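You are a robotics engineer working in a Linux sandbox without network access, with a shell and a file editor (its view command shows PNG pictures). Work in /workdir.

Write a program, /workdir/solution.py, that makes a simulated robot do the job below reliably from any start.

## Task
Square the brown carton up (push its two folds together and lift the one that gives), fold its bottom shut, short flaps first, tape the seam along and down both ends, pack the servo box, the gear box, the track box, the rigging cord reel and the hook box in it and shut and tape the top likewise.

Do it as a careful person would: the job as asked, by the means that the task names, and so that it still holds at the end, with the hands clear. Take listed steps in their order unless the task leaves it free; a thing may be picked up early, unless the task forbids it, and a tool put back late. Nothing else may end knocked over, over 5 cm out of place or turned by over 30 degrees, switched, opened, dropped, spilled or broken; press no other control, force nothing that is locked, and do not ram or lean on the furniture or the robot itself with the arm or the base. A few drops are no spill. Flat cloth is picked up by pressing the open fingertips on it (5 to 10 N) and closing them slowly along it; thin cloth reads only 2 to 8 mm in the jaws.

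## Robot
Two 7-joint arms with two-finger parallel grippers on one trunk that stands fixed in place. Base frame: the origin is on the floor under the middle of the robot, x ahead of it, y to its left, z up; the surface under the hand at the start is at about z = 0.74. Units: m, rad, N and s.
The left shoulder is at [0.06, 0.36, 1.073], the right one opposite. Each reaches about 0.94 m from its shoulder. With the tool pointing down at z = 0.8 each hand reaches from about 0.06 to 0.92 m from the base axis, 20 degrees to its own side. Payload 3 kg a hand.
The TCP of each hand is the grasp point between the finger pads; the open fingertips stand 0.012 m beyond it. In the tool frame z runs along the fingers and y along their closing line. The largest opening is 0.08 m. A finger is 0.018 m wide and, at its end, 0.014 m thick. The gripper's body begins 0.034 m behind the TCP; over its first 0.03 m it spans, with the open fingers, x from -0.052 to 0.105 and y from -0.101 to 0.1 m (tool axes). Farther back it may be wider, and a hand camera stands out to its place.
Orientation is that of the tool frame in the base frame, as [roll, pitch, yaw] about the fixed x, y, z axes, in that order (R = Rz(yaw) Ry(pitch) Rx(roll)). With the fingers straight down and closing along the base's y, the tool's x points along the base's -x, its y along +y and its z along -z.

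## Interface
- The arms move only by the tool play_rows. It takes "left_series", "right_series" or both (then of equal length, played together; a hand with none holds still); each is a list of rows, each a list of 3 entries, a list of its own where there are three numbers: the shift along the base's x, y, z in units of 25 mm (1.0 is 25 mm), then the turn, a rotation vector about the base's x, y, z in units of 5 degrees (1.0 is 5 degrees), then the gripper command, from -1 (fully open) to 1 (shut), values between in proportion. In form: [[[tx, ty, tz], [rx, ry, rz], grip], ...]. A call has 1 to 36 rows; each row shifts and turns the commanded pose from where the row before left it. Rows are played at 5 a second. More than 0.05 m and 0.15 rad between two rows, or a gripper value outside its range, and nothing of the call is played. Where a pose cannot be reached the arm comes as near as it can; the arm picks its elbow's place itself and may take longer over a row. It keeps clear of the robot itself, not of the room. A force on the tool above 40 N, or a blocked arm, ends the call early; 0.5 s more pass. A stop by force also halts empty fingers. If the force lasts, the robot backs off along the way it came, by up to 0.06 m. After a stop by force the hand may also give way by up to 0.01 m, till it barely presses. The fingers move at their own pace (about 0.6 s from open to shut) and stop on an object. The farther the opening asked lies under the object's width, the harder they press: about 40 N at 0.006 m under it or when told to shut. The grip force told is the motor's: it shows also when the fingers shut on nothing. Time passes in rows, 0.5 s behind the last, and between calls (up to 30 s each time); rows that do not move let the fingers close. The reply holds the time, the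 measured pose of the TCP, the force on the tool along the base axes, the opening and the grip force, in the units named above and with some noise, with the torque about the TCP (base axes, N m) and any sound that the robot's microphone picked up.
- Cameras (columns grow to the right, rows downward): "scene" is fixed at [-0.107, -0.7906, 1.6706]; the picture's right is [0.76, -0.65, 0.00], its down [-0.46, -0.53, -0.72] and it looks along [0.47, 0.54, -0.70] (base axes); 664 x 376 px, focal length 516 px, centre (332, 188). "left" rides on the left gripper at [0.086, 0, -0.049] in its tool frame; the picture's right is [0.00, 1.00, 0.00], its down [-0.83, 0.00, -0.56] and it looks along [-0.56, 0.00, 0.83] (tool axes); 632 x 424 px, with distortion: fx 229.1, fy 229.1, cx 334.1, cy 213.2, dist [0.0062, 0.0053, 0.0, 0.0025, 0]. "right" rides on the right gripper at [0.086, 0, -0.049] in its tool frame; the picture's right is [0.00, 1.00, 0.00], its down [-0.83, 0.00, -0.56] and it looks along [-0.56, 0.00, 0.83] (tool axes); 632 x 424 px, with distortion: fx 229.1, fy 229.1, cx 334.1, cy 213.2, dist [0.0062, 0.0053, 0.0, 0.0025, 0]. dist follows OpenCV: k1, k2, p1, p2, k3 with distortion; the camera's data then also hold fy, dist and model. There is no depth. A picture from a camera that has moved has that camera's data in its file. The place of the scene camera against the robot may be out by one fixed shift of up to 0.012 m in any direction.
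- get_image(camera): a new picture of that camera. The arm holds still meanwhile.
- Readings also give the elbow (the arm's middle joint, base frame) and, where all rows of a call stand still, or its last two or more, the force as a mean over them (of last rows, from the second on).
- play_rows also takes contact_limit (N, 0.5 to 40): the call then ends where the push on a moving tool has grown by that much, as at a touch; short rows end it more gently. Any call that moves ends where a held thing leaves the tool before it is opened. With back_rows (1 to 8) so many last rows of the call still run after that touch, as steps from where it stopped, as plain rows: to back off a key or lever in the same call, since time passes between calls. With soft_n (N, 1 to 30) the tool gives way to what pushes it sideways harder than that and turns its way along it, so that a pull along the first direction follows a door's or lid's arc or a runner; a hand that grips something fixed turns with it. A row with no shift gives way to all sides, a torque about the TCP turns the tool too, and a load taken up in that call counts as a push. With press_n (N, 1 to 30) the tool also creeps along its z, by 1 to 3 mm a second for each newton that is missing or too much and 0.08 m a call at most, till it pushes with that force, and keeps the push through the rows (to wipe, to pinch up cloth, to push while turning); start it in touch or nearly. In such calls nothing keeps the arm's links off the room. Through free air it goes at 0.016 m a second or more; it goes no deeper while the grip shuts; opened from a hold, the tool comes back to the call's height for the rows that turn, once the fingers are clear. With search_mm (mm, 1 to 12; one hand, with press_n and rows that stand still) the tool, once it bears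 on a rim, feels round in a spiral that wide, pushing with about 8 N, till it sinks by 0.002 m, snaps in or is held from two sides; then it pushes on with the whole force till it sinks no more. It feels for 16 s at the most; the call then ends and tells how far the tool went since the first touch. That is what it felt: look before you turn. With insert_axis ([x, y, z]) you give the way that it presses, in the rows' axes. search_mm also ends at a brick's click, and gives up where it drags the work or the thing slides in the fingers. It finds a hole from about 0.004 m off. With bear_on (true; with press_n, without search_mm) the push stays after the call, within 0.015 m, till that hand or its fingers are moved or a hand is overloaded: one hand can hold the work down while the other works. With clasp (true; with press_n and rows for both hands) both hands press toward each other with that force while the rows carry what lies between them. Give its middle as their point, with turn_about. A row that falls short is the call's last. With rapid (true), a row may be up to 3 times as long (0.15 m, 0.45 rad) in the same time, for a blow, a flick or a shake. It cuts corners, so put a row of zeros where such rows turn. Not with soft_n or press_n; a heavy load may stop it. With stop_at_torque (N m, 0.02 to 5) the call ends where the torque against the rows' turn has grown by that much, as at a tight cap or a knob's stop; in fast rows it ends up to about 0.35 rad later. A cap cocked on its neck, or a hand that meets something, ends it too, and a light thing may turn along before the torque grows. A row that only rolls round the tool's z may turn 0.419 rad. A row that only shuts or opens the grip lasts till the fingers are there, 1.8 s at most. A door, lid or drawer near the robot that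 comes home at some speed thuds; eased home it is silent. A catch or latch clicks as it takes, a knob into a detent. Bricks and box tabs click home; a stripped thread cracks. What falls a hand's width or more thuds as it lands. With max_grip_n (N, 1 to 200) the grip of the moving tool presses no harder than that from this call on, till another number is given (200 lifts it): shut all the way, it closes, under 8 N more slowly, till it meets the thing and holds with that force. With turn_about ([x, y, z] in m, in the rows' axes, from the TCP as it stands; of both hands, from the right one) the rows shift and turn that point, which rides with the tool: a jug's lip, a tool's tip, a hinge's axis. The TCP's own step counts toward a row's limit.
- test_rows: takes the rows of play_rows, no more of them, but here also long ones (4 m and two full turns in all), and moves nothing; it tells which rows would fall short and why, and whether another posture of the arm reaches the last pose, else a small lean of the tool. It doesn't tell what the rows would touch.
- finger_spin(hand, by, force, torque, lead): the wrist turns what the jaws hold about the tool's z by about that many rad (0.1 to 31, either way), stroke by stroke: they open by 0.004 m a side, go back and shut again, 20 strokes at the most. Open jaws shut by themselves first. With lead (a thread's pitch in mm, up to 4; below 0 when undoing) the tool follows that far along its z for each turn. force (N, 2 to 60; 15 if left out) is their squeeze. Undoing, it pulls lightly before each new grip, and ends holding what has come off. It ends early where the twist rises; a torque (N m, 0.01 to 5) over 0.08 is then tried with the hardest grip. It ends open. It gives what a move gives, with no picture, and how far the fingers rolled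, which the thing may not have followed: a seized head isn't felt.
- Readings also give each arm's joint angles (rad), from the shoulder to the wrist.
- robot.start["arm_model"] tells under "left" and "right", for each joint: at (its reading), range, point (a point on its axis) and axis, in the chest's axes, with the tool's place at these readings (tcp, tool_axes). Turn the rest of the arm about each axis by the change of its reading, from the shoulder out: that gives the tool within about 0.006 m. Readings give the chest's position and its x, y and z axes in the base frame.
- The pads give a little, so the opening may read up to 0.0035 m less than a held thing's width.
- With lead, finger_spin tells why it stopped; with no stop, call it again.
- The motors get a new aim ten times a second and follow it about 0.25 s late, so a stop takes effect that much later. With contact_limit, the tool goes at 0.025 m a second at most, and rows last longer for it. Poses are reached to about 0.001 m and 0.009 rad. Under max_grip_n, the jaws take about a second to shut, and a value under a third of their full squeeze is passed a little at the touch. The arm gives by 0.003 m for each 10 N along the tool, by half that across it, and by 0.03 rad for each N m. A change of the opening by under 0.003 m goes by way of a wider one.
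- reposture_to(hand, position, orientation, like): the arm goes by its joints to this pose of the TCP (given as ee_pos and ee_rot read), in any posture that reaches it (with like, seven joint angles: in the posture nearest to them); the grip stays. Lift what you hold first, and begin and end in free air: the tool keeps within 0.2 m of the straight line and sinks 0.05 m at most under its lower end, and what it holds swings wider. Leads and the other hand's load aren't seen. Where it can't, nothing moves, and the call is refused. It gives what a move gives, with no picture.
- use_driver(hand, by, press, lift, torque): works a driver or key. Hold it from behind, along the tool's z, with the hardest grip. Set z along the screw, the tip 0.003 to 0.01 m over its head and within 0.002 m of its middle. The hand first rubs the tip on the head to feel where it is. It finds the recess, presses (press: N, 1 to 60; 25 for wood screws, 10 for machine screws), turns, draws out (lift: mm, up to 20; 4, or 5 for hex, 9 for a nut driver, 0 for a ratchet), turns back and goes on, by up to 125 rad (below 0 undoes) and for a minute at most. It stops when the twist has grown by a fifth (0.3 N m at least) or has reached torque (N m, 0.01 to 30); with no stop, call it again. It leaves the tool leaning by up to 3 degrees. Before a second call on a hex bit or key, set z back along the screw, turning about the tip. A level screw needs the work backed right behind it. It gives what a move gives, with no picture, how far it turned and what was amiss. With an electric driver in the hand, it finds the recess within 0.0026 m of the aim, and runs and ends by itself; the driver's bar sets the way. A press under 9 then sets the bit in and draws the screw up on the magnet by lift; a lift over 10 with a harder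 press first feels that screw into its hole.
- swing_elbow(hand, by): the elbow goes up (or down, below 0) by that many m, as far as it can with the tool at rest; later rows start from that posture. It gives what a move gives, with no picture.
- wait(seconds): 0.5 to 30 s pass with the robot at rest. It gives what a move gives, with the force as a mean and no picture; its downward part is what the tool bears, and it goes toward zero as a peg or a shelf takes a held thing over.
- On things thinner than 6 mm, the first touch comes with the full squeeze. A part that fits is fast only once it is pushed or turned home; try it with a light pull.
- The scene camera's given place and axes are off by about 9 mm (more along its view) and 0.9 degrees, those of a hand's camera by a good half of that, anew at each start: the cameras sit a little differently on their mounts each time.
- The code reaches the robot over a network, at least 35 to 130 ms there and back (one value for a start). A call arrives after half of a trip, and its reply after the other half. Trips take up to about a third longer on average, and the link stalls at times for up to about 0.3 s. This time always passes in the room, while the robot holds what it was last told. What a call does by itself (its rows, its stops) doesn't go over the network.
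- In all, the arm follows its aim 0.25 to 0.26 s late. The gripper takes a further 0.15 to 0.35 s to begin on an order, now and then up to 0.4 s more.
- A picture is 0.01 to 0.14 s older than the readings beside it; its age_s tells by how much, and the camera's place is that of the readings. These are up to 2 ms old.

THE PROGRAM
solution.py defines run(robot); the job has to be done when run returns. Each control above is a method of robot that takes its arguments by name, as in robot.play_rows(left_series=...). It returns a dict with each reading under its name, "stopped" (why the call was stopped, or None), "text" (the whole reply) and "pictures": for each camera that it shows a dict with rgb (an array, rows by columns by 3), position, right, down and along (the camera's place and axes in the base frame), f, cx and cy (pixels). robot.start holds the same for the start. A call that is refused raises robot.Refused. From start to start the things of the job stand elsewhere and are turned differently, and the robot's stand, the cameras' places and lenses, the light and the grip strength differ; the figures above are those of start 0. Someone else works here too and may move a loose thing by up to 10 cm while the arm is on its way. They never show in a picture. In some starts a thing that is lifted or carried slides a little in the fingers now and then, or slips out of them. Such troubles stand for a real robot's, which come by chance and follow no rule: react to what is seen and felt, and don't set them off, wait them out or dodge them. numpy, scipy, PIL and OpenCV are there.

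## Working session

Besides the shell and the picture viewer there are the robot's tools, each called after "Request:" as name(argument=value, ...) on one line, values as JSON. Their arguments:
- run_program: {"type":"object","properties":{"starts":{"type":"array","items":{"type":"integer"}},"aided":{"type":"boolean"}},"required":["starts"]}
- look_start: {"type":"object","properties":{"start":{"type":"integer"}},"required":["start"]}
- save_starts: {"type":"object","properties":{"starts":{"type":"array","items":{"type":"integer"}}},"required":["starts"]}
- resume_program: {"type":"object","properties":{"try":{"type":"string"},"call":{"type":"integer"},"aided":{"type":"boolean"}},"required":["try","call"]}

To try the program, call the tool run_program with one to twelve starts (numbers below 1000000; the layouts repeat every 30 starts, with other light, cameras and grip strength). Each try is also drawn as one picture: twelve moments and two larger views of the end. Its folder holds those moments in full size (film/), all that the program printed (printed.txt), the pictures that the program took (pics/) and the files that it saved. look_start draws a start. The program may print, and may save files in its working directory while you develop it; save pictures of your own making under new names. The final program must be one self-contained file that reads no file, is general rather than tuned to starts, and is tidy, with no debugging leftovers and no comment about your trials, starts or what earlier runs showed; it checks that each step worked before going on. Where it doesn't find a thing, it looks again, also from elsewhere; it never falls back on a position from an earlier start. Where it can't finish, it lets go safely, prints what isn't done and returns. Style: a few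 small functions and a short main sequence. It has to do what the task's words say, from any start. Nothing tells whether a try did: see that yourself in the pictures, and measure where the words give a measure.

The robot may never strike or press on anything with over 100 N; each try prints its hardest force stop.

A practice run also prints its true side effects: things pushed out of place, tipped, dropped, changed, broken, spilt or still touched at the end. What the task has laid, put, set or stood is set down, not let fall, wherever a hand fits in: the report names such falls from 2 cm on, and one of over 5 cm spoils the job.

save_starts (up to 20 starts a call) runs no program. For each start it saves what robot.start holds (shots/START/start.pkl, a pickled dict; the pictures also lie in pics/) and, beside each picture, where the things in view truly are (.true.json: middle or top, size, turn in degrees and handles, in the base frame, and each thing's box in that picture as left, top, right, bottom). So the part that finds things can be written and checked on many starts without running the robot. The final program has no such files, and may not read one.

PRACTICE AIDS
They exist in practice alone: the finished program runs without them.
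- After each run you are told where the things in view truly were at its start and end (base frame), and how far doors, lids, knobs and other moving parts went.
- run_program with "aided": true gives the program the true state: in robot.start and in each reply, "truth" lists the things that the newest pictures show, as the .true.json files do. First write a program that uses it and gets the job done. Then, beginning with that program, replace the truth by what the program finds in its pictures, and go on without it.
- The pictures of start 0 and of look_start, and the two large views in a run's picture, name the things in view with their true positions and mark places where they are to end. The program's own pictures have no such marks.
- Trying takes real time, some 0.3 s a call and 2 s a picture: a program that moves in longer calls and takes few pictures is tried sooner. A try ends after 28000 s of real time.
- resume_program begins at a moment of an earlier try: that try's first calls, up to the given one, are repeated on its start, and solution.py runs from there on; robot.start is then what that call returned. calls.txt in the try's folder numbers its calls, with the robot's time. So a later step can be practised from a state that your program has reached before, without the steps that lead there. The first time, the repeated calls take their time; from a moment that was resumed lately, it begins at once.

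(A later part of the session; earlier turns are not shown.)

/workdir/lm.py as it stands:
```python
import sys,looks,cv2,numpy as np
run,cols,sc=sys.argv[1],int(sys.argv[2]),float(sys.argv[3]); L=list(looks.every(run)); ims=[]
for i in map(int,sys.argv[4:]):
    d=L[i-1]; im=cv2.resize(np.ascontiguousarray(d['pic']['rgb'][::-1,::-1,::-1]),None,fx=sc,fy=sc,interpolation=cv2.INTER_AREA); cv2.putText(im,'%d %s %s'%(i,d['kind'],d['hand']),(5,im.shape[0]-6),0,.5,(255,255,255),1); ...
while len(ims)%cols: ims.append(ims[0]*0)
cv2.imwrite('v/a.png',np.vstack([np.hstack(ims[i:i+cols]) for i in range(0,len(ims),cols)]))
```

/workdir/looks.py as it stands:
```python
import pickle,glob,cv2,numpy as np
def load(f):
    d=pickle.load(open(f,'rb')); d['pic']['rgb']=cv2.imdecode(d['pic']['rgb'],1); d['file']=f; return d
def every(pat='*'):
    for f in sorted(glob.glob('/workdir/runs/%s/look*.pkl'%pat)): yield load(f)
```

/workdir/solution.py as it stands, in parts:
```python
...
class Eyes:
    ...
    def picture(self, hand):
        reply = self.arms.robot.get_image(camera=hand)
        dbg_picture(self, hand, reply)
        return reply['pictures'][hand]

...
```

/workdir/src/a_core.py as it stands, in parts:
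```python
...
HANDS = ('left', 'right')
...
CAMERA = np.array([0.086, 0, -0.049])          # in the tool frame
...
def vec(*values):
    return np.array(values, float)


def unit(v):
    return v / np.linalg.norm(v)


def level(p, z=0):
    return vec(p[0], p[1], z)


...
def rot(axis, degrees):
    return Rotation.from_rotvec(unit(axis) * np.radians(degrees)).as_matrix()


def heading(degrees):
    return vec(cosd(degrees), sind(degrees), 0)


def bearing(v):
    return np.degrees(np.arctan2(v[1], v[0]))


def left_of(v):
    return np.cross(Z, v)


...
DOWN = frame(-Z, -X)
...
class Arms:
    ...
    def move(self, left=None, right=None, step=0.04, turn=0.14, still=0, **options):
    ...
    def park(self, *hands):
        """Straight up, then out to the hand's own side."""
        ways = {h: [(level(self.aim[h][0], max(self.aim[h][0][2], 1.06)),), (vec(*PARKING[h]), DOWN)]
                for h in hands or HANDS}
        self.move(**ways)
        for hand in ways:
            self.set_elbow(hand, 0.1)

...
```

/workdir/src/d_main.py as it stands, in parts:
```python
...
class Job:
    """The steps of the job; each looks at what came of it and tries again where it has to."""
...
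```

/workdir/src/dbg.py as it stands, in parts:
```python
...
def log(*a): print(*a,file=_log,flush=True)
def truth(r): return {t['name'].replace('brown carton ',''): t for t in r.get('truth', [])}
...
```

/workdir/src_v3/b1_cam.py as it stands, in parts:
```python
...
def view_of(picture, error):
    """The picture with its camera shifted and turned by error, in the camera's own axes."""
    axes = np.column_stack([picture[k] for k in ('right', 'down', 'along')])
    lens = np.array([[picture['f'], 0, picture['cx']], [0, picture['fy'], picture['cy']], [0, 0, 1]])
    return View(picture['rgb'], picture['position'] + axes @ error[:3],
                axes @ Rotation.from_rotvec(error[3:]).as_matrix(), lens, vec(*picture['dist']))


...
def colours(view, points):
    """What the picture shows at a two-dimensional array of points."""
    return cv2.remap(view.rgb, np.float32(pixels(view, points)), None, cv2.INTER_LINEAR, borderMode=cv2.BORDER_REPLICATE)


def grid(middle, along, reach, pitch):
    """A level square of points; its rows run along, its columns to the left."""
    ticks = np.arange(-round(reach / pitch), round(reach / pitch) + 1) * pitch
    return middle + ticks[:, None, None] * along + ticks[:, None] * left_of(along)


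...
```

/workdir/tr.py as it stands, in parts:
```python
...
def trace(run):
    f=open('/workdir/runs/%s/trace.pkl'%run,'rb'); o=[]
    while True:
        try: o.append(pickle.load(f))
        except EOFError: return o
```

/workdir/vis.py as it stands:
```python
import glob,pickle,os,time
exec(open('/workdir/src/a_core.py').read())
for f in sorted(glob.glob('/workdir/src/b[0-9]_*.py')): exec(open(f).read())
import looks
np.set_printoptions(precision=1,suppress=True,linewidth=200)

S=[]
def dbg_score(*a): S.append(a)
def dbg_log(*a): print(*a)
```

```bash
cd /workdir && grep -v -E "^    bear|posture" runs/047_start22/log.txt | cut -c1-150 | sed -n '14,200p' | sed -E 's/\[0\.[0-9]+, [-0-9.]+, 0\.[0-9]+\] //'
```

```text
[carry 4 -0.0030 6.8] t=144 -76.0 39 91.3 L [-2.  6. -0.] R [ 2. -7.  0.]
[carry 8 -0.0033 8.0] t=146 -82.0 59 91.4 L [-2.  8. -0.] R [ 1. -8. -1.]
[carry 12 -0.0033 7.3] t=148 -87.0 78 92.0 L [-1.  7. -0.] R [ 0. -7. -1.]
[carry 16 -0.0035 9.1] t=151 -91.0 92 90.5 L [0. 9. 4.] R [-0. -9.  5.]
LOOK13 t=163 r open 0.529 -0.184 90 err -1.0 -1.3 -0.0 | open 1.81, tube 0.86 
[folded] t=186 -90.0 90 lB=134 rB=134 L [ 0. -5.  6.] R [0. 7. 8.]
LOOK14 t=218 r half 0.529 -0.186 90 err -0.7 -1.3 0.2 | half 1.72, open 1.57 lB=81 rB=81
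[pinch 0.0032] t=234 -90.0 90 89.2 L [-0. -0. -0.] R [ 0. -0. -0.]
LOOK15 t=246 r half 0.544 -0.170 25 err -2.2 -1.3 -0.5 | half 1.75, half 0.91 bW=92 lB=81 lW=88 rB=81 rW=88
[folded] t=281 -156.0 90 bB=85 fB=75 L [ 1. -3. 11.] R [-1.  3.  7.]
LOOK16 t=294 r roof 0.545 -0.173 25 err -0.6 -0.3 -0.3 | roof 1.88, half 0.95 bB=48 fB=43 lB=86 rB=87
LOOK17 t=306 r tape gun 0.602 -0.528 2 err -0.4 0.0 0.6 | red 1.91 
LOOK18 t=309 r tape gun 0.594 -0.528 1 err -8.1 0.2 0.5 | red 1.61 
[gun 0.0222 13N] t=320 -155.0 90 89.5 L [-0. -0.  0.] R [ 0. -0.  0.]
LOOK19 t=329 l roof 0.545 -0.172 25 err 0.5 -0.0 0.2 | roof 1.57 bB=48 fB=43 lB=86 rB=87
[astride] t=339 -155.0 90 bB=85 fB=85 L [-0.  0. 11.] R [ 0.  0. -4.]
    far [-113.2   -0.1   -2.8] F [-3. -0.  0.] T -0.58 0.0218  rip, rip
    top [-72.6   1.3  11.7] F [-1. -0.  8.] T -0.09 0.0218  rip rip
    top [84.4  0.6 11.7] F [-1. -0.  8.] T -0.23 0.0218  rip, rip, rip, rip, rip rip
[sideways] t=374 -155.0 90  L [-2.  0.  5.] R [ 0. -0.  4.]
    top [95.2 -1.2 11.7] F [-1. -0.  8.] T -0.29 0.0218 
    corner [119.2   0.   -7.6] F [ 0.  0. -0.] T 0.30 0.0218 
    near [111.2  -0.5 -47.6] F [ 2. -0.  1.] T 0.49 0.0218  rip
  TXT t=396 ['heard: snap']
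    lean 41 [111.6  -0.7 -48.1] F [ 3. -0.  0.] T 0.73 0.0218  snap
    away [  -1.3 -220.3   99.9] F [0. 1. 0.] T 0.27 0.0218 
[gun down] t=413 -153.0 90  L [-0. -0.  0.] R [-2. -1. -0.]
LOOK20 t=425 r taped 0.549 -0.174 27 err -0.7 -0.5 0.0 | taped 1.86 1.00, roof 1.35 
[clamp -0.0010] t=447 -153.0 90 89.7 L [-4.  7. -0.] R [ 3. -7.  1.]
[carry 0 -0.0015 9.2] t=450 -178.0 91 89.7 L [ 0.  9. -0.] R [-0. -9. -1.]
[carry 4 -0.0017 9.7] t=453 170.0 91 89.7 L [ 1. 10. -0.] R [ -1. -10.  -1.]
[carry 8 -0.0018 8.7] t=455 170.0 91 89.7 L [2. 8. 0.] R [-1. -9. -0.]
[carry 12 -0.0021 8.7] t=457 170.0 91 89.7 L [ 2.  9. -1.] R [-2. -9. -0.]
[carry 16 -0.0025 8.9] t=459 171.0 90 89.7 L [2. 9. 0.] R [-1. -8. -0.]
[carry 20 -0.0028 9.6] t=461 -11.0 90 89.7 L [ 2.  9. -1.] R [-1. -9.  0.]
[carry 24 -0.0029 10.1] t=463 -10.0 89 89.7 L [ 1. 10. -2.] R [ -1. -10.   1.]
[carry 28 -0.0028 10.8] t=465 -8.0 89 89.7 L [ 0. 11. -1.] R [ -0. -11.   0.]
[carry 32 -0.0026 11.6] t=467 -3.0 89 89.7 L [-1. 12. -1.] R [  1. -11.  -0.]
[carry 36 -0.0022 10.1] t=472 0.0 90 89.7 L [-1.  9.  6.] R [  0. -11.   4.]
LOOK21 t=480 r open 0.538 -0.183 0 err 0.6 0.6 0.2 | open 1.89, taped 1.89 0.00 
LOOK22 t=489 l servo box 0.607 0.146 94 err 0.8 -2.4 0.2 |  
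LOOK23 t=491 l servo box 0.607 0.146 94 err 0.6 -1.9 -0.3 |  
LOOK24 t=495 l servo box 0.606 0.144 94 err -0.7 -0.8 0.1 |  
[good 0.0436] t=500 0.0 90 89.7 L [-0.  0.  0.] R [ 0. -0. -0.]
LOOK25 t=515 l open 0.538 -0.184 0 err 0.7 -0.4 0.2 | open 1.67 
INSIDE servo box True [ 0.0025 -0.031  -0.0415]
LOOK26 t=520 l gear box 0.608 0.045 85 err 0.5 -2.6 0.4 |  
LOOK27 t=522 l gear box 0.607 0.046 85 err 0.8 -1.8 0.2 |  
LOOK28 t=526 l gear box 0.606 0.044 85 err -0.5 -1.3 -0.2 |  
[good 0.0493] t=531 0.0 90 89.7 L [-0. -0. -0.] R [ 0. -0.  0.]
  TXT t=540 ['heard: thud']
LOOK29 t=545 l open 0.538 -0.181 0 err 0.7 1.2 0.2 | open 1.65 
INSIDE gear box True None
LOOK30 t=550 l track box 0.516 0.137 87 err 0.4 -0.7 0.3 |  
LOOK31 t=552 l track box 0.517 0.137 87 err 0.5 -1.9 0.3 |  
LOOK32 t=556 l track box None  |  
  MOVED t=558 track box [0.599 0.132 0.76 ] [0.612 0.131 0.76 ]
[MISHAP the track box has been moved] t=558 0.0 90  L [-0. -0.  0.] R [-0. -0. -0.]
LOOK33 t=567 l open 0.538 -0.181 0 err 0.8 1.2 0.2 | open 1.66 
INSIDE track box False None
LOOK34 t=572 l track box 0.614 0.131 87 err 0.1 -2.3 -0.0 |  
LOOK35 t=574 l track box 0.614 0.131 87 err 0.2 -2.1 0.4 |  
LOOK36 t=578 l track box 0.613 0.130 88 err -0.9 -0.9 0.6 |  
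[good 0.0354] t=582 0.0 90 89.7 L [-0. -0.  0.] R [ 0.  0. -0.]
  TXT t=593 ['heard: thud']
LOOK37 t=597 l open 0.538 -0.181 0 err 0.8 1.2 0.2 | open 1.59 
INSIDE track box True [ 0.0552 -0.0004 -0.0415]
LOOK38 t=603 l rigging cord reel 0.516 0.034 90 err -0.5 -0.5 0.0 | disc 0.86 
LOOK39 t=605 l rigging cord reel 0.516 0.035 90 err -0.2 -0.9 0.0 | disc 0.88 
LOOK40 t=609 l rigging cord reel 0.516 0.034 90 err -1.3 -0.8 0.0 | disc 0.65 
[good 0.0429] t=614 0.0 90 89.7 L [-0.  0.  0.] R [ 0. -0. -0.]
  TXT t=623 ['heard: thud']
LOOK41 t=628 l open 0.538 -0.181 0 err 0.8 1.1 0.2 | open 1.58 
INSIDE rigging cord reel True [-0.0607  0.0446 -0.0135]
LOOK42 t=633 l hook box 0.694 0.081 97 err 0.4 -2.0 0.6 |  
LOOK43 t=635 l hook box 0.694 0.081 97 err 0.6 -2.2 0.5 |  
LOOK44 t=639 l hook box 0.693 0.079 96 err -1.0 -1.2 -0.3 |  
[good 0.0334] t=644 0.0 90 89.7 L [-0. -0.  0.] R [-0. -0.  0.]
  TXT t=654 ['heard: thud']
LOOK45 t=659 l open 0.538 -0.181 0 err 0.9 1.4 0.2 | open 1.61 
INSIDE hook box True [-0.05   -0.0295 -0.0415]
[pinch 0.0032] t=672 0.0 90 89.7 L [-0. -0.  0.] R [-0. -0.  0.]
  MOVED t=679 servo box [ 0.537 -0.211  0.757] [ 0.566 -0.186  0.757]
  MOVED t=679 gear box [ 0.538 -0.149  0.756] [ 0.504 -0.186  0.756]
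  MOVED t=679 track box [ 0.587 -0.179  0.762] [ 0.534 -0.136  0.762]
  MOVED t=679 rigging cord reel [ 0.476 -0.135  0.761] [ 0.49  -0.248  0.762]
  MOVED t=679 hook box [ 0.485 -0.207  0.763] [ 0.562 -0.238  0.763]
LOOK46 t=689 r open 0.536 -0.187 90 err -0.1 -0.3 0.2 | open 1.92, open 0.98 
[folded] t=714 90.0 90 lT=134 rT=134 L [-1. -7.  5.] R [1. 8. 7.]
LOOK47 t=745 r half 0.537 -0.188 90 err -0.8 -1.3 0.0 | half 1.77, open 1.47 lT=81 rT=81
[pinch 0.0031] t=763 90.0 90 89.7 L [ 0. -0.  0.] R [1. 0. 0.]
  MOVED t=768 servo box [ 0.565 -0.186  0.756] [ 0.552 -0.196  0.756]
  MOVED t=768 gear box [ 0.503 -0.186  0.755] [ 0.525 -0.139  0.755]
  MOVED t=768 track box [ 0.534 -0.136  0.761] [ 0.583 -0.146  0.761]
  MOVED t=768 rigging cord reel [ 0.489 -0.248  0.761] [ 0.463 -0.153  0.761]
  MOVED t=768 hook box [ 0.561 -0.238  0.762] [ 0.503 -0.214  0.762]
LOOK48 t=777 r half 0.539 -0.170 25 err 0.5 -1.0 0.5 | half 1.73, half 0.76 lT=81 rT=81
[folded] t=814 26.0 90 bT=84 fT=78 L [ 2. -4. 10.] R [-1.  1.  7.]
LOOK49 t=828 r roof 0.539 -0.171 26 err -0.0 -0.8 -0.3 | roof 1.83, half 0.85 bT=48 fT=44 lT=86 rT=86
LOOK50 t=839 r tape gun 0.600 -0.529 2 err -1.1 -0.7 1.1 | red 1.91 
LOOK51 t=843 r tape gun 0.594 -0.529 2 err -7.4 -0.6 0.9 | red 1.71 
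[gun 0.0224 11N] t=853 26.0 90  L [ 0. -0.  0.] R [ 0.  0. -0.]
LOOK52 t=863 l roof 0.540 -0.169 26 err 1.6 -0.1 0.1 | roof 1.76 bT=48 fT=44 lT=86 rT=86
[astride] t=872 26.0 90 bT=88 L [ 1.  1. 11.] R [-0.  0. -4.]
  TXT t=883 ['heard: snap, rip, rip']
    far [-113.4   -0.3   -2.5] F [-4. -1.  0.] T -0.63 0.0219  snap, rip, rip
    top [-67.4   0.8  11.7] F [-1. -0.  8.] T -0.04 0.0219  rip rip
    top [84.8 -1.6 11.8] F [-1.  1.  7.] T -0.26 0.0219  rip, rip, rip, rip, rip
[sideways] t=908 26.0 90  L [-4.  2.  6.] R [ 0. -0.  4.]
    top [97.  -0.4 11.8] F [-2. -0.  8.] T -0.28 0.0219  rip
    corner [120.5   0.   -8.3] F [-0. -0.  0.] T 0.29 0.0219 
    near [114.4  -0.6 -49.4] F [ 4. -2.  1.] T 0.75 0.0219  rip, snap, rip
  TXT t=928 ['heard: snap']
    lean 41 [114.9  -1.  -48.9] F [ 5. -0.  0.] T 0.79 0.0219  snap
    away [   1.3 -218.7   98.9] F [-0. -1. -0.] T 0.26 0.0219 
[gun down] t=944 26.0 90 89.9 L [-0.  0.  0.] R [-2. -1.  0.]
LOOK53 t=955 r taped 0.540 -0.171 26 err -1.2 -0.6 0.2 | taped 1.86 1.00, roof 1.40 
```

View /workdir/runs/047_start22/film.png

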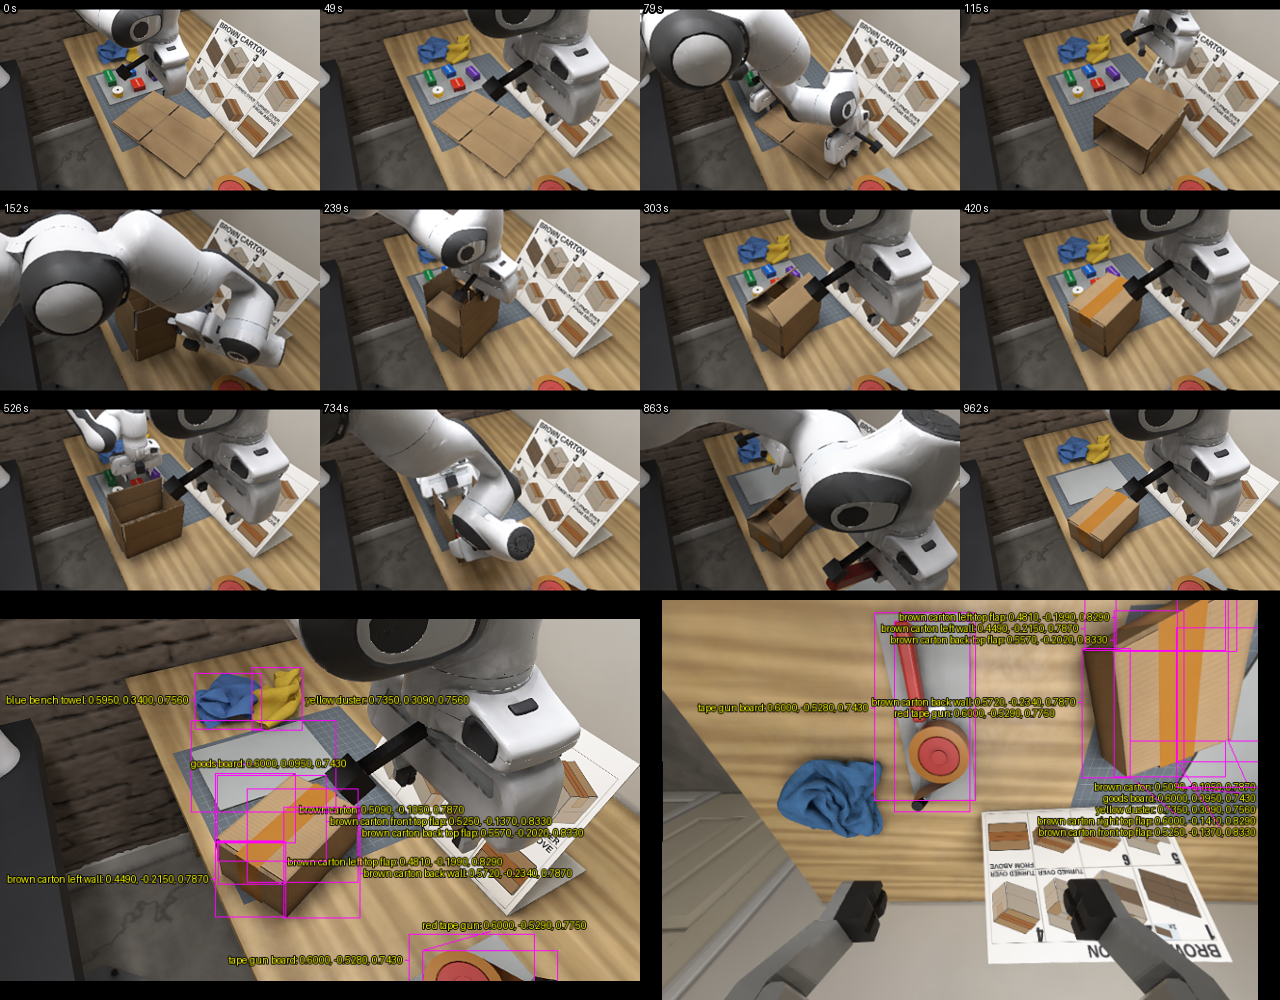

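```bash
cd /workdir && grep -h -E "^    (far|near|lean)|TXT|MISH|MOVED.*(gun|carton)|INSIDE" runs/047_start9/log.txt runs/047_start0/log.txt | cut -c1-190; cat > tq.py <<'E'
import sys; from tr import *
np.set_printoptions(precision=2,suppress=True,linewidth=220)
run,h,t0,t1=sys.argv[1],sys.argv[2],float(sys.argv[3]),float(sys.argv[4])
for r in trace(run):
    if t0<=r['time']<=t1: print('%.0f'%r['time'],np.array(r[h+'_ee_pos']),np.array(r[h+'_joint angles']),np.array(r[h+'_elbow']))
E
python3 tq.py 047_start24 right 330 386; t=$(grep -m1 "^\[sideways" runs/047_start9/log.txt | sed -E 's/.*t=([0-9]+).*/\1/'); python3 tq.py 047_start9 right $((t-10)) $((t+14));  python3 tq.py 046_start26 right 290 312
```

```text
    far [-114.    -2.7   -1.7] F [-4. -0.  2.] T -0.65 0.0223  rip, rip
    near [111.5   1.  -49.7] F [ 2.  0. -0.] T 0.78 0.0223  rip
  TXT t=398 ['heard: snap']
    lean 41 [112.6   0.9 -49.2] F [6. 0. 2.] T 0.79 0.0223  snap
  TXT t=509 ['heard: thud']
INSIDE servo box True [ 0.0015 -0.029  -0.0415]
  TXT t=538 ['heard: thud']
INSIDE gear box True [ 0.001   0.0325 -0.0415]
  TXT t=569 ['heard: thud']
INSIDE track box True [ 0.055  -0.001  -0.0415]
  TXT t=599 ['heard: thud']
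INSIDE rigging cord reel True [-0.0467  0.0369 -0.0135]
  TXT t=629 ['heard: thud']
INSIDE hook box True [-0.048  -0.028  -0.0415]
    far [-113.9   -1.2    0.2] F [-3. -0.  2.] T -0.41 0.0218  rip
    near [110.8  -0.2 -49.5] F [4. 0. 0.] T 0.77 0.022  rip, rip, snap, rip
  TXT t=899 ['heard: snap']
    lean 41 [111.3  -0.8 -47.9] F [4. 0. 1.] T 0.74 0.022  snap
  TXT t=914 ["stopped in row 19 (right hand): the force on the tool changed by as much as was asked; the commanded pose now lies on the row's line, as far along as the tool got"]
    far [-115.5    0.6   -2.5] F [-4. -0.  0.] T -0.60 0.0218  rip, rip
  TXT t=385 ["right hand out of reach, approached as far as the arm can: row 23 (row 23: the arm would meet the robot's body; short by 0.006 m and 0.035 rad)"]
  TXT t=389 ['heard: snap']
  TXT t=393 ["stopped in row 19 (right hand): the force on the tool changed by as much as was asked; the commanded pose now lies on the row's line, as far along as the tool got"]
[MISHAP a hand fell short] t=395 [0.46, -0.053, 0.856] -155.0 90  L [0. 0. 1.] R [-0.  0.  0.]
    far [-115.9    1.6   -4.4] F [-3.  0. -0.] T -0.52 0.0221  rip
  TXT t=468 ['heard: snap, rip']
  TXT t=495 ["right hand out of reach, approached as far as the arm can: row 23 (row 23: the arm would meet the robot's body; short by 0.005 m and 0.017 rad)"]
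  TXT t=499 ['heard: snap']
[MISHAP a hand fell short] t=506 [0.46, -0.053, 0.856] -155.0 90  L [-2. -0.  9.] R [-0. -0. -0.]
    far [-117.    -0.4   -3.1] F [-3.  0.  0.] T -0.61 0.0223  rip, rip
  TXT t=610 ["right hand out of reach, approached as far as the arm can: row 23 (row 23: the arm would meet the robot's body; short by 0.004 m and 0.017 rad)"]
  TXT t=614 ['heard: snap']
[MISHAP a hand fell short] t=620 [0.461, -0.054, 0.856] -156.0 90  L [-2.  0. 10.] R [-0. -0. -0.]
[MISHAP the carton is taped and not taped] t=689 [0.46, -0.054, 0.856] -156.0 90  L [-0. -0. -0.] R [ 0. -0. -0.]
332 [ 0.41 -0.45  1.04] [ 0.02 -0.57 -0.27  2.69 -0.17  1.02 -0.09] [-0.04 -0.38  1.38]
338 [ 0.63 -0.26  1.17] [ 0.24  0.37 -0.5   1.6   1.14  2.    0.77] [ 0.25 -0.36  1.34]
342 [ 0.63 -0.26  1.17] [ 0.24  0.37 -0.5   1.6   1.14  2.    0.77] [ 0.25 -0.35  1.34]
345 [ 0.6  -0.06  1.05] [ 0.54  0.43 -0.39  1.79  1.29  1.61  0.8 ] [ 0.25 -0.28  1.33]
347 [ 0.6  -0.06  1.05] [ 0.54  0.41 -0.39  1.82  1.29  1.61  0.78] [ 0.24 -0.28  1.33]
348 [ 0.6  -0.06  1.05] [ 0.54  0.41 -0.39  1.83  1.29  1.6   0.77] [ 0.24 -0.29  1.33]
349 [ 0.6  -0.06  1.05] [ 0.54  0.4  -0.39  1.83  1.29  1.6   0.76] [ 0.24 -0.29  1.33]
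351 [ 0.6  -0.06  1.09] [ 0.54  0.34 -0.39  1.81  1.26  1.62  0.84] [ 0.23 -0.3   1.34]
354 [ 0.57 -0.07  1.11] [ 0.55  0.21 -0.39  1.94  1.24  1.57  0.78] [ 0.2  -0.31  1.37]
357 [ 0.57 -0.07  1.11] [ 0.55  0.21 -0.39  1.95  1.24  1.57  0.77] [ 0.2  -0.32  1.37]
359 [ 0.54 -0.08  1.11] [ 0.55  0.14 -0.39  2.03  1.22  1.56  0.75] [ 0.18 -0.32  1.38]
360 [ 0.54 -0.08  1.11] [ 0.55  0.14 -0.39  2.03  1.22  1.56  0.75] [ 0.18 -0.32  1.38]
364 [ 0.54 -0.08  1.11] [ 0.55  0.14 -0.39  2.03  1.21  1.56  0.75] [ 0.18 -0.32  1.38]
372 [ 0.38 -0.16  1.11] [ 0.46 -0.43 -0.38  2.63  1.06  1.43  0.58] [ 0.02 -0.41  1.39]
373 [ 0.37 -0.16  1.11] [ 0.44 -0.47 -0.38  2.66  1.05  1.43  0.57] [ 0.   -0.42  1.39]
374 [ 0.37 -0.16  1.11] [ 0.44 -0.47 -0.38  2.66  1.05  1.43  0.57] [ 0.   -0.42  1.39]
376 [ 0.37 -0.16  1.11] [ 0.44 -0.47 -0.38  2.66  1.05  1.43  0.57] [ 0.   -0.42  1.39]
378 [ 0.36 -0.17  1.11] [ 0.43 -0.51 -0.37  2.69  1.04  1.43  0.58] [-0.01 -0.42  1.38]
379 [ 0.36 -0.17  1.11] [ 0.43 -0.51 -0.37  2.69  1.03  1.43  0.6 ] [-0.01 -0.42  1.39]
384 [ 0.26 -0.21  1.06] [-1.16 -1.14  0.81  3.03  1.32  2.47 -0.37] [ 0.01 -0.09  1.26]
385 [ 0.26 -0.21  1.09] [-1.15 -1.2   0.7   3.    1.3   2.53 -0.26] [-0.   -0.09  1.25]
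373 [ 0.39 -0.26  1.11] [ 0.24 -0.39 -0.46  2.57  0.87  1.64  0.48] [ 0.02 -0.41  1.39]
374 [ 0.38 -0.26  1.11] [ 0.23 -0.41 -0.46  2.59  0.86  1.64  0.48] [ 0.01 -0.41  1.39]
376 [ 0.38 -0.26  1.11] [ 0.23 -0.41 -0.46  2.59  0.86  1.64  0.48] [ 0.01 -0.41  1.39]
378 [ 0.38 -0.26  1.11] [ 0.23 -0.41 -0.46  2.59  0.86  1.64  0.48] [ 0.01 -0.41  1.39]
379 [ 0.37 -0.27  1.11] [ 0.21 -0.44 -0.46  2.62  0.84  1.65  0.48] [ 0.   -0.41  1.39]
380 [ 0.37 -0.27  1.11] [ 0.21 -0.45 -0.46  2.61  0.84  1.66  0.5 ] [-0.   -0.41  1.39]
387 [ 0.25 -0.32  1.03] [ 0.   -0.69 -0.76  2.98  0.57  1.62 -0.2 ] [-0.09 -0.42  1.35]
388 [ 0.26 -0.32  1.03] [ 0.01 -0.69 -0.75  2.98  0.59  1.62 -0.2 ] [-0.09 -0.42  1.35]
389 [ 0.26 -0.32  1.03] [ 0.03 -0.68 -0.75  2.97  0.6   1.61 -0.2 ] [-0.09 -0.42  1.36]
390 [ 0.26 -0.31  1.03] [ 0.03 -0.68 -0.74  2.97  0.6   1.61 -0.19] [-0.09 -0.42  1.36]
391 [ 0.26 -0.31  1.03] [ 0.04 -0.67 -0.75  2.97  0.61  1.61 -0.19] [-0.08 -0.42  1.36]
290 [ 0.39 -0.11  1.11] [ 0.35 -0.13 -0.24  2.52  1.3   1.77  0.4 ] [ 0.1  -0.37  1.4 ]
291 [ 0.38 -0.11  1.11] [ 0.35 -0.16 -0.25  2.54  1.29  1.77  0.38] [ 0.1  -0.37  1.4 ]
293 [ 0.38 -0.11  1.11] [ 0.35 -0.16 -0.25  2.54  1.29  1.77  0.38] [ 0.1  -0.37  1.4 ]
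295 [ 0.38 -0.11  1.11] [ 0.35 -0.16 -0.25  2.54  1.29  1.77  0.38] [ 0.1  -0.37  1.4 ]
296 [ 0.37 -0.12  1.11] [ 0.34 -0.2  -0.25  2.59  1.29  1.77  0.37] [ 0.08 -0.37  1.4 ]
297 [ 0.37 -0.12  1.11] [ 0.34 -0.21 -0.25  2.59  1.29  1.77  0.4 ] [ 0.08 -0.37  1.4 ]
304 [ 0.25 -0.17  1.03] [ 0.27 -0.35 -0.34  2.94  1.09  1.72 -0.41] [ 0.04 -0.39  1.4 ]
305 [ 0.26 -0.17  1.03] [ 0.27 -0.34 -0.34  2.93  1.1   1.73 -0.41] [ 0.04 -0.4   1.4 ]
306 [ 0.26 -0.17  1.03] [ 0.28 -0.33 -0.34  2.92  1.11  1.72 -0.4 ] [ 0.04 -0.39  1.4 ]
307 [ 0.26 -0.17  1.03] [ 0.28 -0.32 -0.34  2.92  1.11  1.72 -0.4 ] [ 0.04 -0.39  1.4 ]
308 [ 0.26 -0.17  1.03] [ 0.28 -0.32 -0.34  2.91  1.11  1.73 -0.4 ] [ 0.04 -0.39  1.4 ]
309 [ 0.26 -0.17  1.03] [ 0.28 -0.31 -0.34  2.91  1.11  1.73 -0.4 ] [ 0.04 -0.39  1.39]
312 [ 0.26 -0.17  0.99] [ 0.3  -0.15 -0.34  2.88  1.12  1.71 -0.54] [ 0.1  -0.38  1.4 ]
```

```bash
cd /workdir && ls runs/047_start22/film runs/047_start22 | head -30; python3 - <<'E'
import cv2,glob,numpy as np
ims=[]
for r in('22','9'):
    fs=sorted(glob.glob('runs/047_start%s/film/*'%r)); print(fs[-3:])
    for f in (fs[7],fs[11]):
        im=cv2.imread(f); print(im.shape)
        h,w=im.shape[:2]; ims.append(cv2.resize(im[int(h*.33):int(h*.9),int(w*.25):int(w*.62)],(450,390),interpolation=cv2.INTER_CUBIC))
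cv2.imwrite('v/a.png',np.hstack(ims))
E
```

```text
runs/047_start22:
calls.txt
film
film.png
log.txt
look01.pkl
look02.pkl
look03.pkl
look04.pkl
look05.pkl
look06.pkl
look07.pkl
look08.pkl
look09.pkl
look10.pkl
look11.pkl
look12.pkl
look13.pkl
look14.pkl
look15.pkl
look16.pkl
look17.pkl
look18.pkl
look19.pkl
look20.pkl
look21.pkl
look22.pkl
look23.pkl
look24.pkl
look25.pkl
['runs/047_start22/film/09_734s.png', 'runs/047_start22/film/10_863s.png', 'runs/047_start22/film/11_962s.png']
(400, 640, 3)
(400, 640, 3)
['runs/047_start9/film/09_675s.png', 'runs/047_start9/film/10_886s.png', 'runs/047_start9/film/11_934s.png']
(400, 640, 3)
(400, 640, 3)
```

View /workdir/v/a.png

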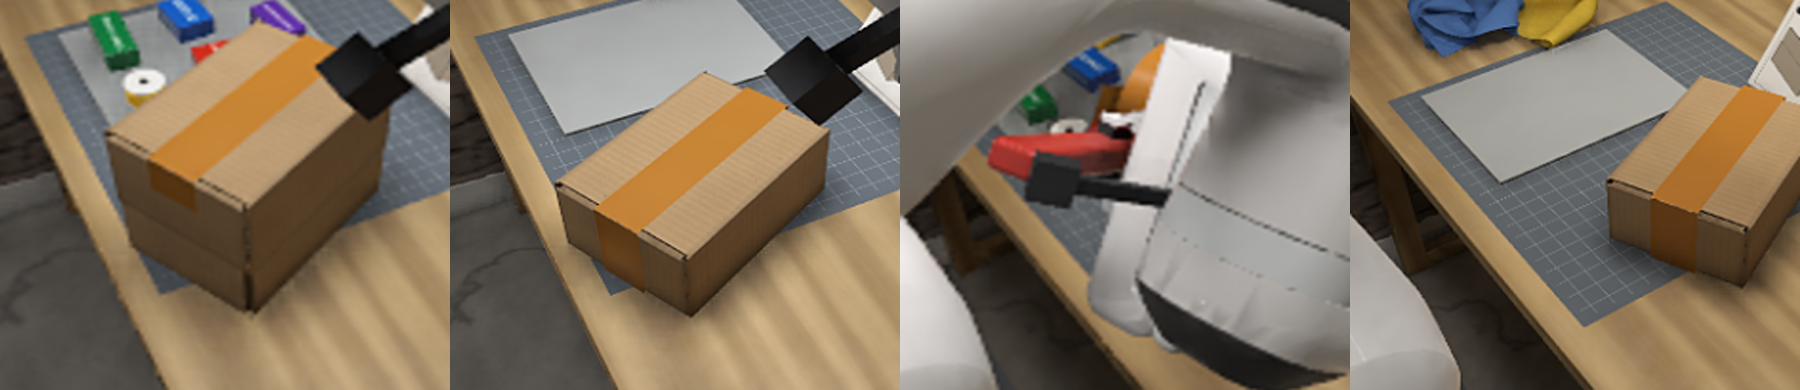

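```bash
cd /workdir && tail -3 runs/047_start9/calls.txt; grep -n "LOOK20" runs/047_start9/log.txt | cut -c1-100;  grep -E "^ *(13[0-9]|14[0-9])\b" runs/047_start9/calls.txt | tail -8 | cut -c1-80; cat > t_ends.py <<'E'
def run(robot):
    job=Job(robot); arms,eyes=job.arms,job.eyes
    eyes.errors={h:np.zeros(6) for h in HANDS}
    arms.park()
    T=truth(robot.get_image(camera='scene')); t=T['brown carton']; u=heading(t['yaw']); c=vec(*t['centre']); u=u*np.sign(u[0]); 
    s=np.sign((vec(*T['back wall']['centre'])-c)@left_of(u)) if 'back wall' in T else -1
    c=c+s*left_of(u)*.0715; log(c,u)
    for sg,lean,back,up in((1,0,.07,.125),(-1,-10,.08,.115)):
        R=rot(Z,bearing(u))@rot(Z,0 if sg>0 else 179)@rot(Y,lean)@DOWN
        p=c-sg*u*(.1+back)+Z*up-R@CAMERA
        if sg<0: arms.move(right=[(vec(.5,-.2,1.1),rot(Z,100)@DOWN)])
        try: arms.move(right=[(level(p,1.05),R,-1),(p,)],still=2)
        except Trouble as e: log(e)
        eyes.picture('right'); arms.move(right=[(level(p,1.08),)])
E
(cd src; cat a_core.py dbg.py b[0-9]_*.py c_job.py d_main.py ../t_ends.py) > solution.py
```

```text
372 925.7 s play_rows
373 925.9 s get_image
374 934.1 s play_rows
36:LOOK20 t=333 l roof 0.487 -0.213 25 err -0.5 1.8 0.6 | roof 1.53 bB=47 fB=42 lB=86 rB=87
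142 378.9 s play_rows
143 380.0 s play_rows
144 386.6 s play_rows
145 387.8 s play_rows
146 388.9 s play_rows
147 389.9 s play_rows
148 390.9 s play_rows
149 393.7 s play_rows
```

Request:
resume_program(try="047_start9", call=374, aided=true)

```text
start 9: the program ran to its end; ended at 947 s after 10 calls; force stops 0; side effects: none; picture: runs/048_start9/film.png
truly, at the start (base frame, m): brown carton middle [0.436, -0.179, 0.742], turned -100.0 degrees; servo box middle [0.455, 0.095, 0.759], turned -86.0 degrees; brown carton inside top [0.397, -0.172, 0.813], turned -100.0 degrees; gear box middle [0.455, -0.005, 0.758], turned -95.0 degrees; track box middle [0.365, 0.087, 0.76], turned -93.0 degrees; rigging cord reel middle [0.365, -0.015, 0.76], turned 90.0 degrees; hook box middle [0.542, 0.03, 0.761], turned -84.0 degrees; leaflet middle [0.75, -0.275, 0.873], turned -90.0 degrees; goods board middle [0.45, 0.045, 0.743], turned -90.0 degrees; yellow duster middle [0.585, 0.259, 0.756]; brown carton back top flap middle [0.492, -0.331, 0.751], turned to 0.0 degrees (shut 90.0, open 0.0); brown carton right top flap middle [0.482, -0.36, 0.744], turned to -0.0 degrees (shut 90.0, open 0.0); blue bench towel middle [0.445, 0.29, 0.756]; brown carton front top flap middle [0.516, -0.193, 0.742], turned to 0.0 degrees (shut 90.0, open 0.0); brown carton left top flap middle [0.517, -0.163, 0.748], turned to 0.0 degrees (shut 90.0, open 0.0); brown carton back wall middle [0.411, -0.317, 0.751], turned to 178.0 degrees (shut 90.0, open 0.0)
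truly, at the end (base frame, m): brown carton middle [0.455, -0.15, 0.787], turned 26.0 degrees; servo box middle [0.498, -0.241, 0.756], turned -64.0 degrees; brown carton inside top [0.486, -0.214, 0.748], turned 26.0 degrees; gear box middle [0.471, -0.185, 0.755], turned -64.0 degrees; track box middle [0.531, -0.192, 0.761], turned -65.0 degrees; rigging cord reel middle [0.425, -0.201, 0.761], turned 118.0 degrees; hook box middle [0.453, -0.26, 0.762], turned -64.0 degrees; brown carton right top flap middle [0.546, -0.185, 0.829], turned to 89.8 degrees (shut 90.0, open 0.0); brown carton front top flap middle [0.47, -0.182, 0.833], turned to 90.0 degrees (shut 90.0, open 0.0); brown carton back top flap middle [0.502, -0.247, 0.833], turned to 90.1 degrees (shut 90.0, open 0.0); brown carton right wall middle [0.578, -0.17, 0.787], turned to 89.9 degrees (shut 90.0, open 0.0); brown carton left top flap middle [0.427, -0.243, 0.829], turned to 89.8 degrees (shut 90.0, open 0.0); brown carton back wall middle [0.518, -0.279, 0.787], turned to 90.1 degrees (shut 90.0, open 0.0); leaflet middle [0.75, -0.275, 0.873], turned -90.0 degrees; brown carton left wall middle [0.395, -0.259, 0.787], turned to 89.9 degrees (shut 90.0, open 0.0); brown carton front bottom flap middle [0.47, -0.182, 0.742], turned to 90.0 degrees (shut 90.0, open 0.0)
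truly, parts that move: brown carton back top flap turns from 90 (shut) to 0 (open) degrees: 0 at the start, -0.7 to 90.3 on the way, 90.1 at the end; brown carton right top flap turns from 90 (shut) to 0 (open) degrees: -0 at the start, -0 to 134 on the way, 89.8 at the end; brown carton front top flap turns from 90 (shut) to 0 (open) degrees: 0 at the start, -0.3 to 90 on the way, 90 at the end; brown carton left top flap turns from 90 (shut) to 0 (open) degrees: 0 at the start, -1.4 to 133.8 on the way, 89.8 at the end; brown carton back wall turns from 90 (shut) to 0 (open) degrees: 178 at the start, 45 to 178 on the way, 90.1 at the end; brown carton right wall turns from 90 (shut) to 0 (open) degrees: 2 at the start, 2 to 135 on the way, 89.9 at the end; brown carton left wall turns from 90 (shut) to 0 (open) degrees: 2 at the start, 2 to 135 on the way, 89.9 at the end; brown carton left bottom flap turns from 90 (shut) to 0 (open) degrees: 0 at the start, 0 to 134.1 on the way, 89.7 at the end
```

```bash
cd /workdir && cat runs/048_start9/log.txt | cut -c1-150; python3 lm.py '048*' 2 1.3 1 2
```

```text
  posture t=932 [ 0.06 -0.07  0.24] [ 0.08 -0.13 -0.25]
[ 0.4863 -0.2143  0.787 ] [0.8988 0.4384 0.    ]
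```

View /workdir/v/a.png

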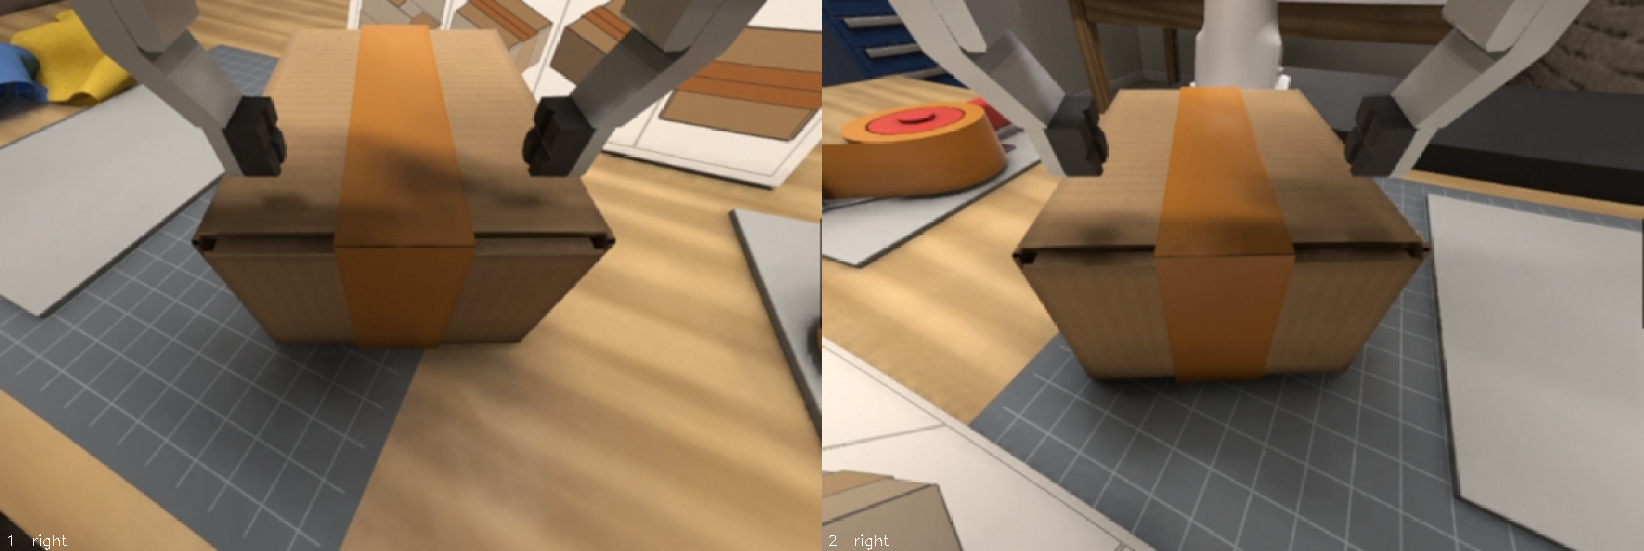

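```bash
cd /workdir && grep -E "LOOK2[1-2]" runs/047_start9/log.txt | cut -c1-100; awk '$2>418 && $2<432' runs/047_start9/calls.txt; grep -B3 -A3 "t=468" runs/047_start0/log.txt | cut -c1-150
```

```text
LOOK21 t=426 r taped 0.487 -0.214 25 err -1.8 0.5 -0.2 | taped 1.84 0.70, roof 1.37 
LOOK22 t=480 r open 0.482 -0.227 -0 err -0.4 1.3 -0.4 | open 1.86, taped 1.85 0.00 
160 420.7 s play_rows
161 422.7 s reposture_to
162 424.0 s reposture_to
163 426.4 s play_rows
164 426.5 s get_image
    bear 3.9 [-116.8    2.2  -50.2] F [-3.  0. -1.] T -0.62 0.0221 
    bear 4.3 [-117.1    2.   -50.5] F [-4. -0.  0.] T -0.71 0.0221 
    far [-115.9    1.6   -4.4] F [-3.  0. -0.] T -0.52 0.0221  rip
  TXT t=468 ['heard: snap, rip']
    top [-71.5  -0.1  13.3] F [-1.  1.  8.] T -0.04 0.0221  snap, rip rip
    top [82.6  0.5 13.2] F [-1.  1.  8.] T -0.24 0.0221  rip, rip, rip, rip, rip rip
[sideways] t=488 [0.46, -0.054, 0.856] -156.0 90  L [-2. -0.  9.] R [ 0. -1.  4.]
```

Request:
resume_program(try="047_start9", call=164, aided=true)

```text
start 9: the program ran to its end; ended at 441 s after 9 calls; force stops 0; side effects: none; picture: runs/049_start9/film.png
truly, at the start (base frame, m): brown carton middle [0.436, -0.179, 0.742], turned -100.0 degrees; servo box middle [0.455, 0.095, 0.759], turned -86.0 degrees; brown carton inside top [0.397, -0.172, 0.813], turned -100.0 degrees; gear box middle [0.455, -0.005, 0.758], turned -95.0 degrees; track box middle [0.365, 0.087, 0.76], turned -93.0 degrees; rigging cord reel middle [0.365, -0.015, 0.76], turned 90.0 degrees; hook box middle [0.542, 0.03, 0.761], turned -84.0 degrees; leaflet middle [0.75, -0.275, 0.873], turned -90.0 degrees; goods board middle [0.45, 0.045, 0.743], turned -90.0 degrees; yellow duster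 middle [0.585, 0.259, 0.756]; brown carton back top flap middle [0.492, -0.331, 0.751], turned to 0.0 degrees (shut 90.0, open 0.0); brown carton right top flap middle [0.482, -0.36, 0.744], turned to -0.0 degrees (shut 90.0, open 0.0); blue bench towel middle [0.445, 0.29, 0.756]; brown carton front top flap middle [0.516, -0.193, 0.742], turned to 0.0 degrees (shut 90.0, open 0.0); brown carton left top flap middle [0.517, -0.163, 0.748], turned to 0.0 degrees (shut 90.0, open 0.0); brown carton back wall middle [0.411, -0.317, 0.751], turned to 178.0 degrees (shut 90.0, open 0.0)
truly, at the end (base frame, m): brown carton middle [0.458, -0.148, 0.856], turned -155.0 degrees; servo box middle [0.455, 0.095, 0.759], turned -86.0 degrees; brown carton inside top [0.488, -0.213, 0.896], turned -155.0 degrees; gear box middle [0.455, -0.005, 0.758], turned -95.0 degrees; track box middle [0.365, 0.087, 0.76], turned -93.0 degrees; rigging cord reel middle [0.365, -0.015, 0.76], turned 90.0 degrees; hook box middle [0.542, 0.03, 0.761], turned -84.0 degrees; brown carton left bottom flap middle [0.548, -0.185, 0.898], turned to 90.0 degrees (shut 90.0, open 0.0); brown carton front bottom flap middle [0.473, -0.18, 0.902], turned to 90.3 degrees (shut 90.0, open 0.0); brown carton back bottom flap middle [0.503, -0.246, 0.902], turned to 90.0 degrees (shut 90.0, open 0.0); brown carton left wall middle [0.58, -0.171, 0.856], turned to 89.6 degrees (shut 90.0, open 0.0); brown carton right bottom flap middle [0.428, -0.242, 0.898], turned to 90.0 degrees (shut 90.0, open 0.0); brown carton back wall middle [0.518, -0.279, 0.856], turned to 90.4 degrees (shut 90.0, open 0.0); brown carton right wall middle [0.396, -0.257, 0.856], turned to 89.6 degrees (shut 90.0, open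 0.0); brown carton left top flap middle [0.58, -0.171, 0.779], turned to 0.0 degrees (shut 90.0, open 0.0); brown carton front top flap middle [0.458, -0.149, 0.775], turned to 1.2 degrees (shut 90.0, open 0.0)
truly, parts that move: brown carton back top flap turns from 90 (shut) to 0 (open) degrees: 0 at the start, -0.7 to 1.3 on the way, 1.3 at the end; brown carton right top flap turns from 90 (shut) to 0 (open) degrees: -0 at the start, -0 to -0 on the way, -0 at the end; brown carton front top flap turns from 90 (shut) to 0 (open) degrees: 0 at the start, 0 to 2 on the way, 1.2 at the end; brown carton left top flap turns from 90 (shut) to 0 (open) degrees: 0 at the start, 0 to 0 on the way, 0 at the end; brown carton back wall turns from 90 (shut) to 0 (open) degrees: 178 at the start, 45 to 178 on the way, 90.4 at the end; brown carton right wall turns from 90 (shut) to 0 (open) degrees: 2 at the start, 2 to 135 on the way, 89.6 at the end; brown carton left wall turns from 90 (shut) to 0 (open) degrees: 2 at the start, 2 to 135 on the way, 89.6 at the end; brown carton left bottom flap turns from 90 (shut) to 0 (open) degrees: 0 at the start, 0 to 134.1 on the way, 90 at the end
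```

```bash
cd /workdir && cat > vw.py <<'E'
from vis import *
import sys
ims=[]
for run,cz in((sys.argv[1],float(sys.argv[2])),):
    e=looks.load('runs/047_start9/look21.pkl')['error']
    for i,sg in((1,1),(2,-1)):
        d=looks.load('runs/%s/look%02d.pkl'%(run,i)); v=view_of(d['pic'],e); t=d['T']['brown carton']; u=heading(25); c=level(vec(*d['T']['inside']['top']) if 'inside' in d['T'] else vec(.488,-.213,0),cz)
        a=np.arange(-.08,.08,.0004); h=np.arange(.06,-.06,-.0004)
        P=c-sg*u*.1015+h[:,None,None]*Z+a[:,None]*left_of(u)*-sg
        im=colours(v,P)[...,::-1].copy(); im=cv2.convertScaleAbs(im,alpha=1.6)
        for k in range(0,10): cv2.line(im,(0,int((.06-.0475+k*.01)/.0004)),(25,int((.06-.0475+k*.01)/.0004)),(255,255,255),1)
        ims.append(im)
d=looks.load('runs/047_start9/look21.pkl'); v=view_of(d['pic'],d['error']); ims.append(cv2.resize(colours(v,grid(vec(.488,-.213,.9035),heading(25),.11,.001))[...,::-1],(300,300)))
cv2.imwrite('v/a.png',np.hstack([i[:300] for i in ims]))
E
python3 vw.py 049_start9 0.856
```

```text
(no output)
```

View /workdir/v/a.png

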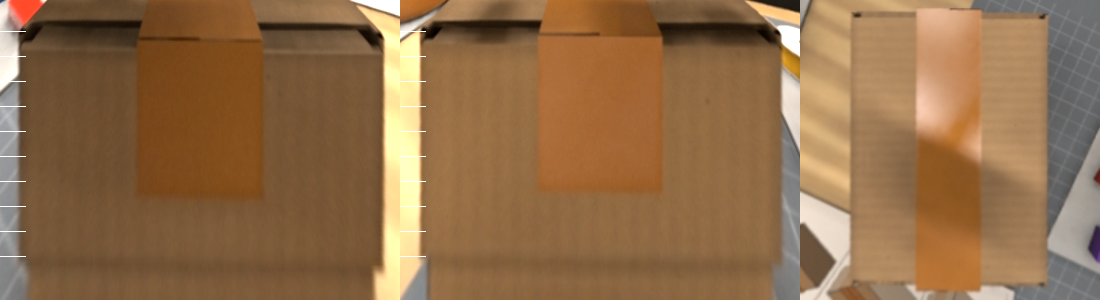

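```bash
cd /workdir && python3 - <<'E'
from vis import *
d=looks.load('runs/047_start9/look09.pkl'); v=view_of(d['pic'],d['error']); c=vec(*d['T']['leaflet']['centre']); up=unit(vec(.153,0,.265))
P=c+np.arange(.155,-.155,-.0005)[:,None,None]*up+np.arange(.215,-.215,-.0005)[:,None]*Y
a=colours(v,P)[...,::-1]
b=cv2.imread('runs/047_start22/film/00_0s.png'); b=cv2.resize(b[20:330,360:640],None,fx=2,fy=2,interpolation=cv2.INTER_CUBIC)
cv2.imwrite('v/a.png',np.hstack([a[:620],b[:620]]))
E
```

```text
(no output)
```

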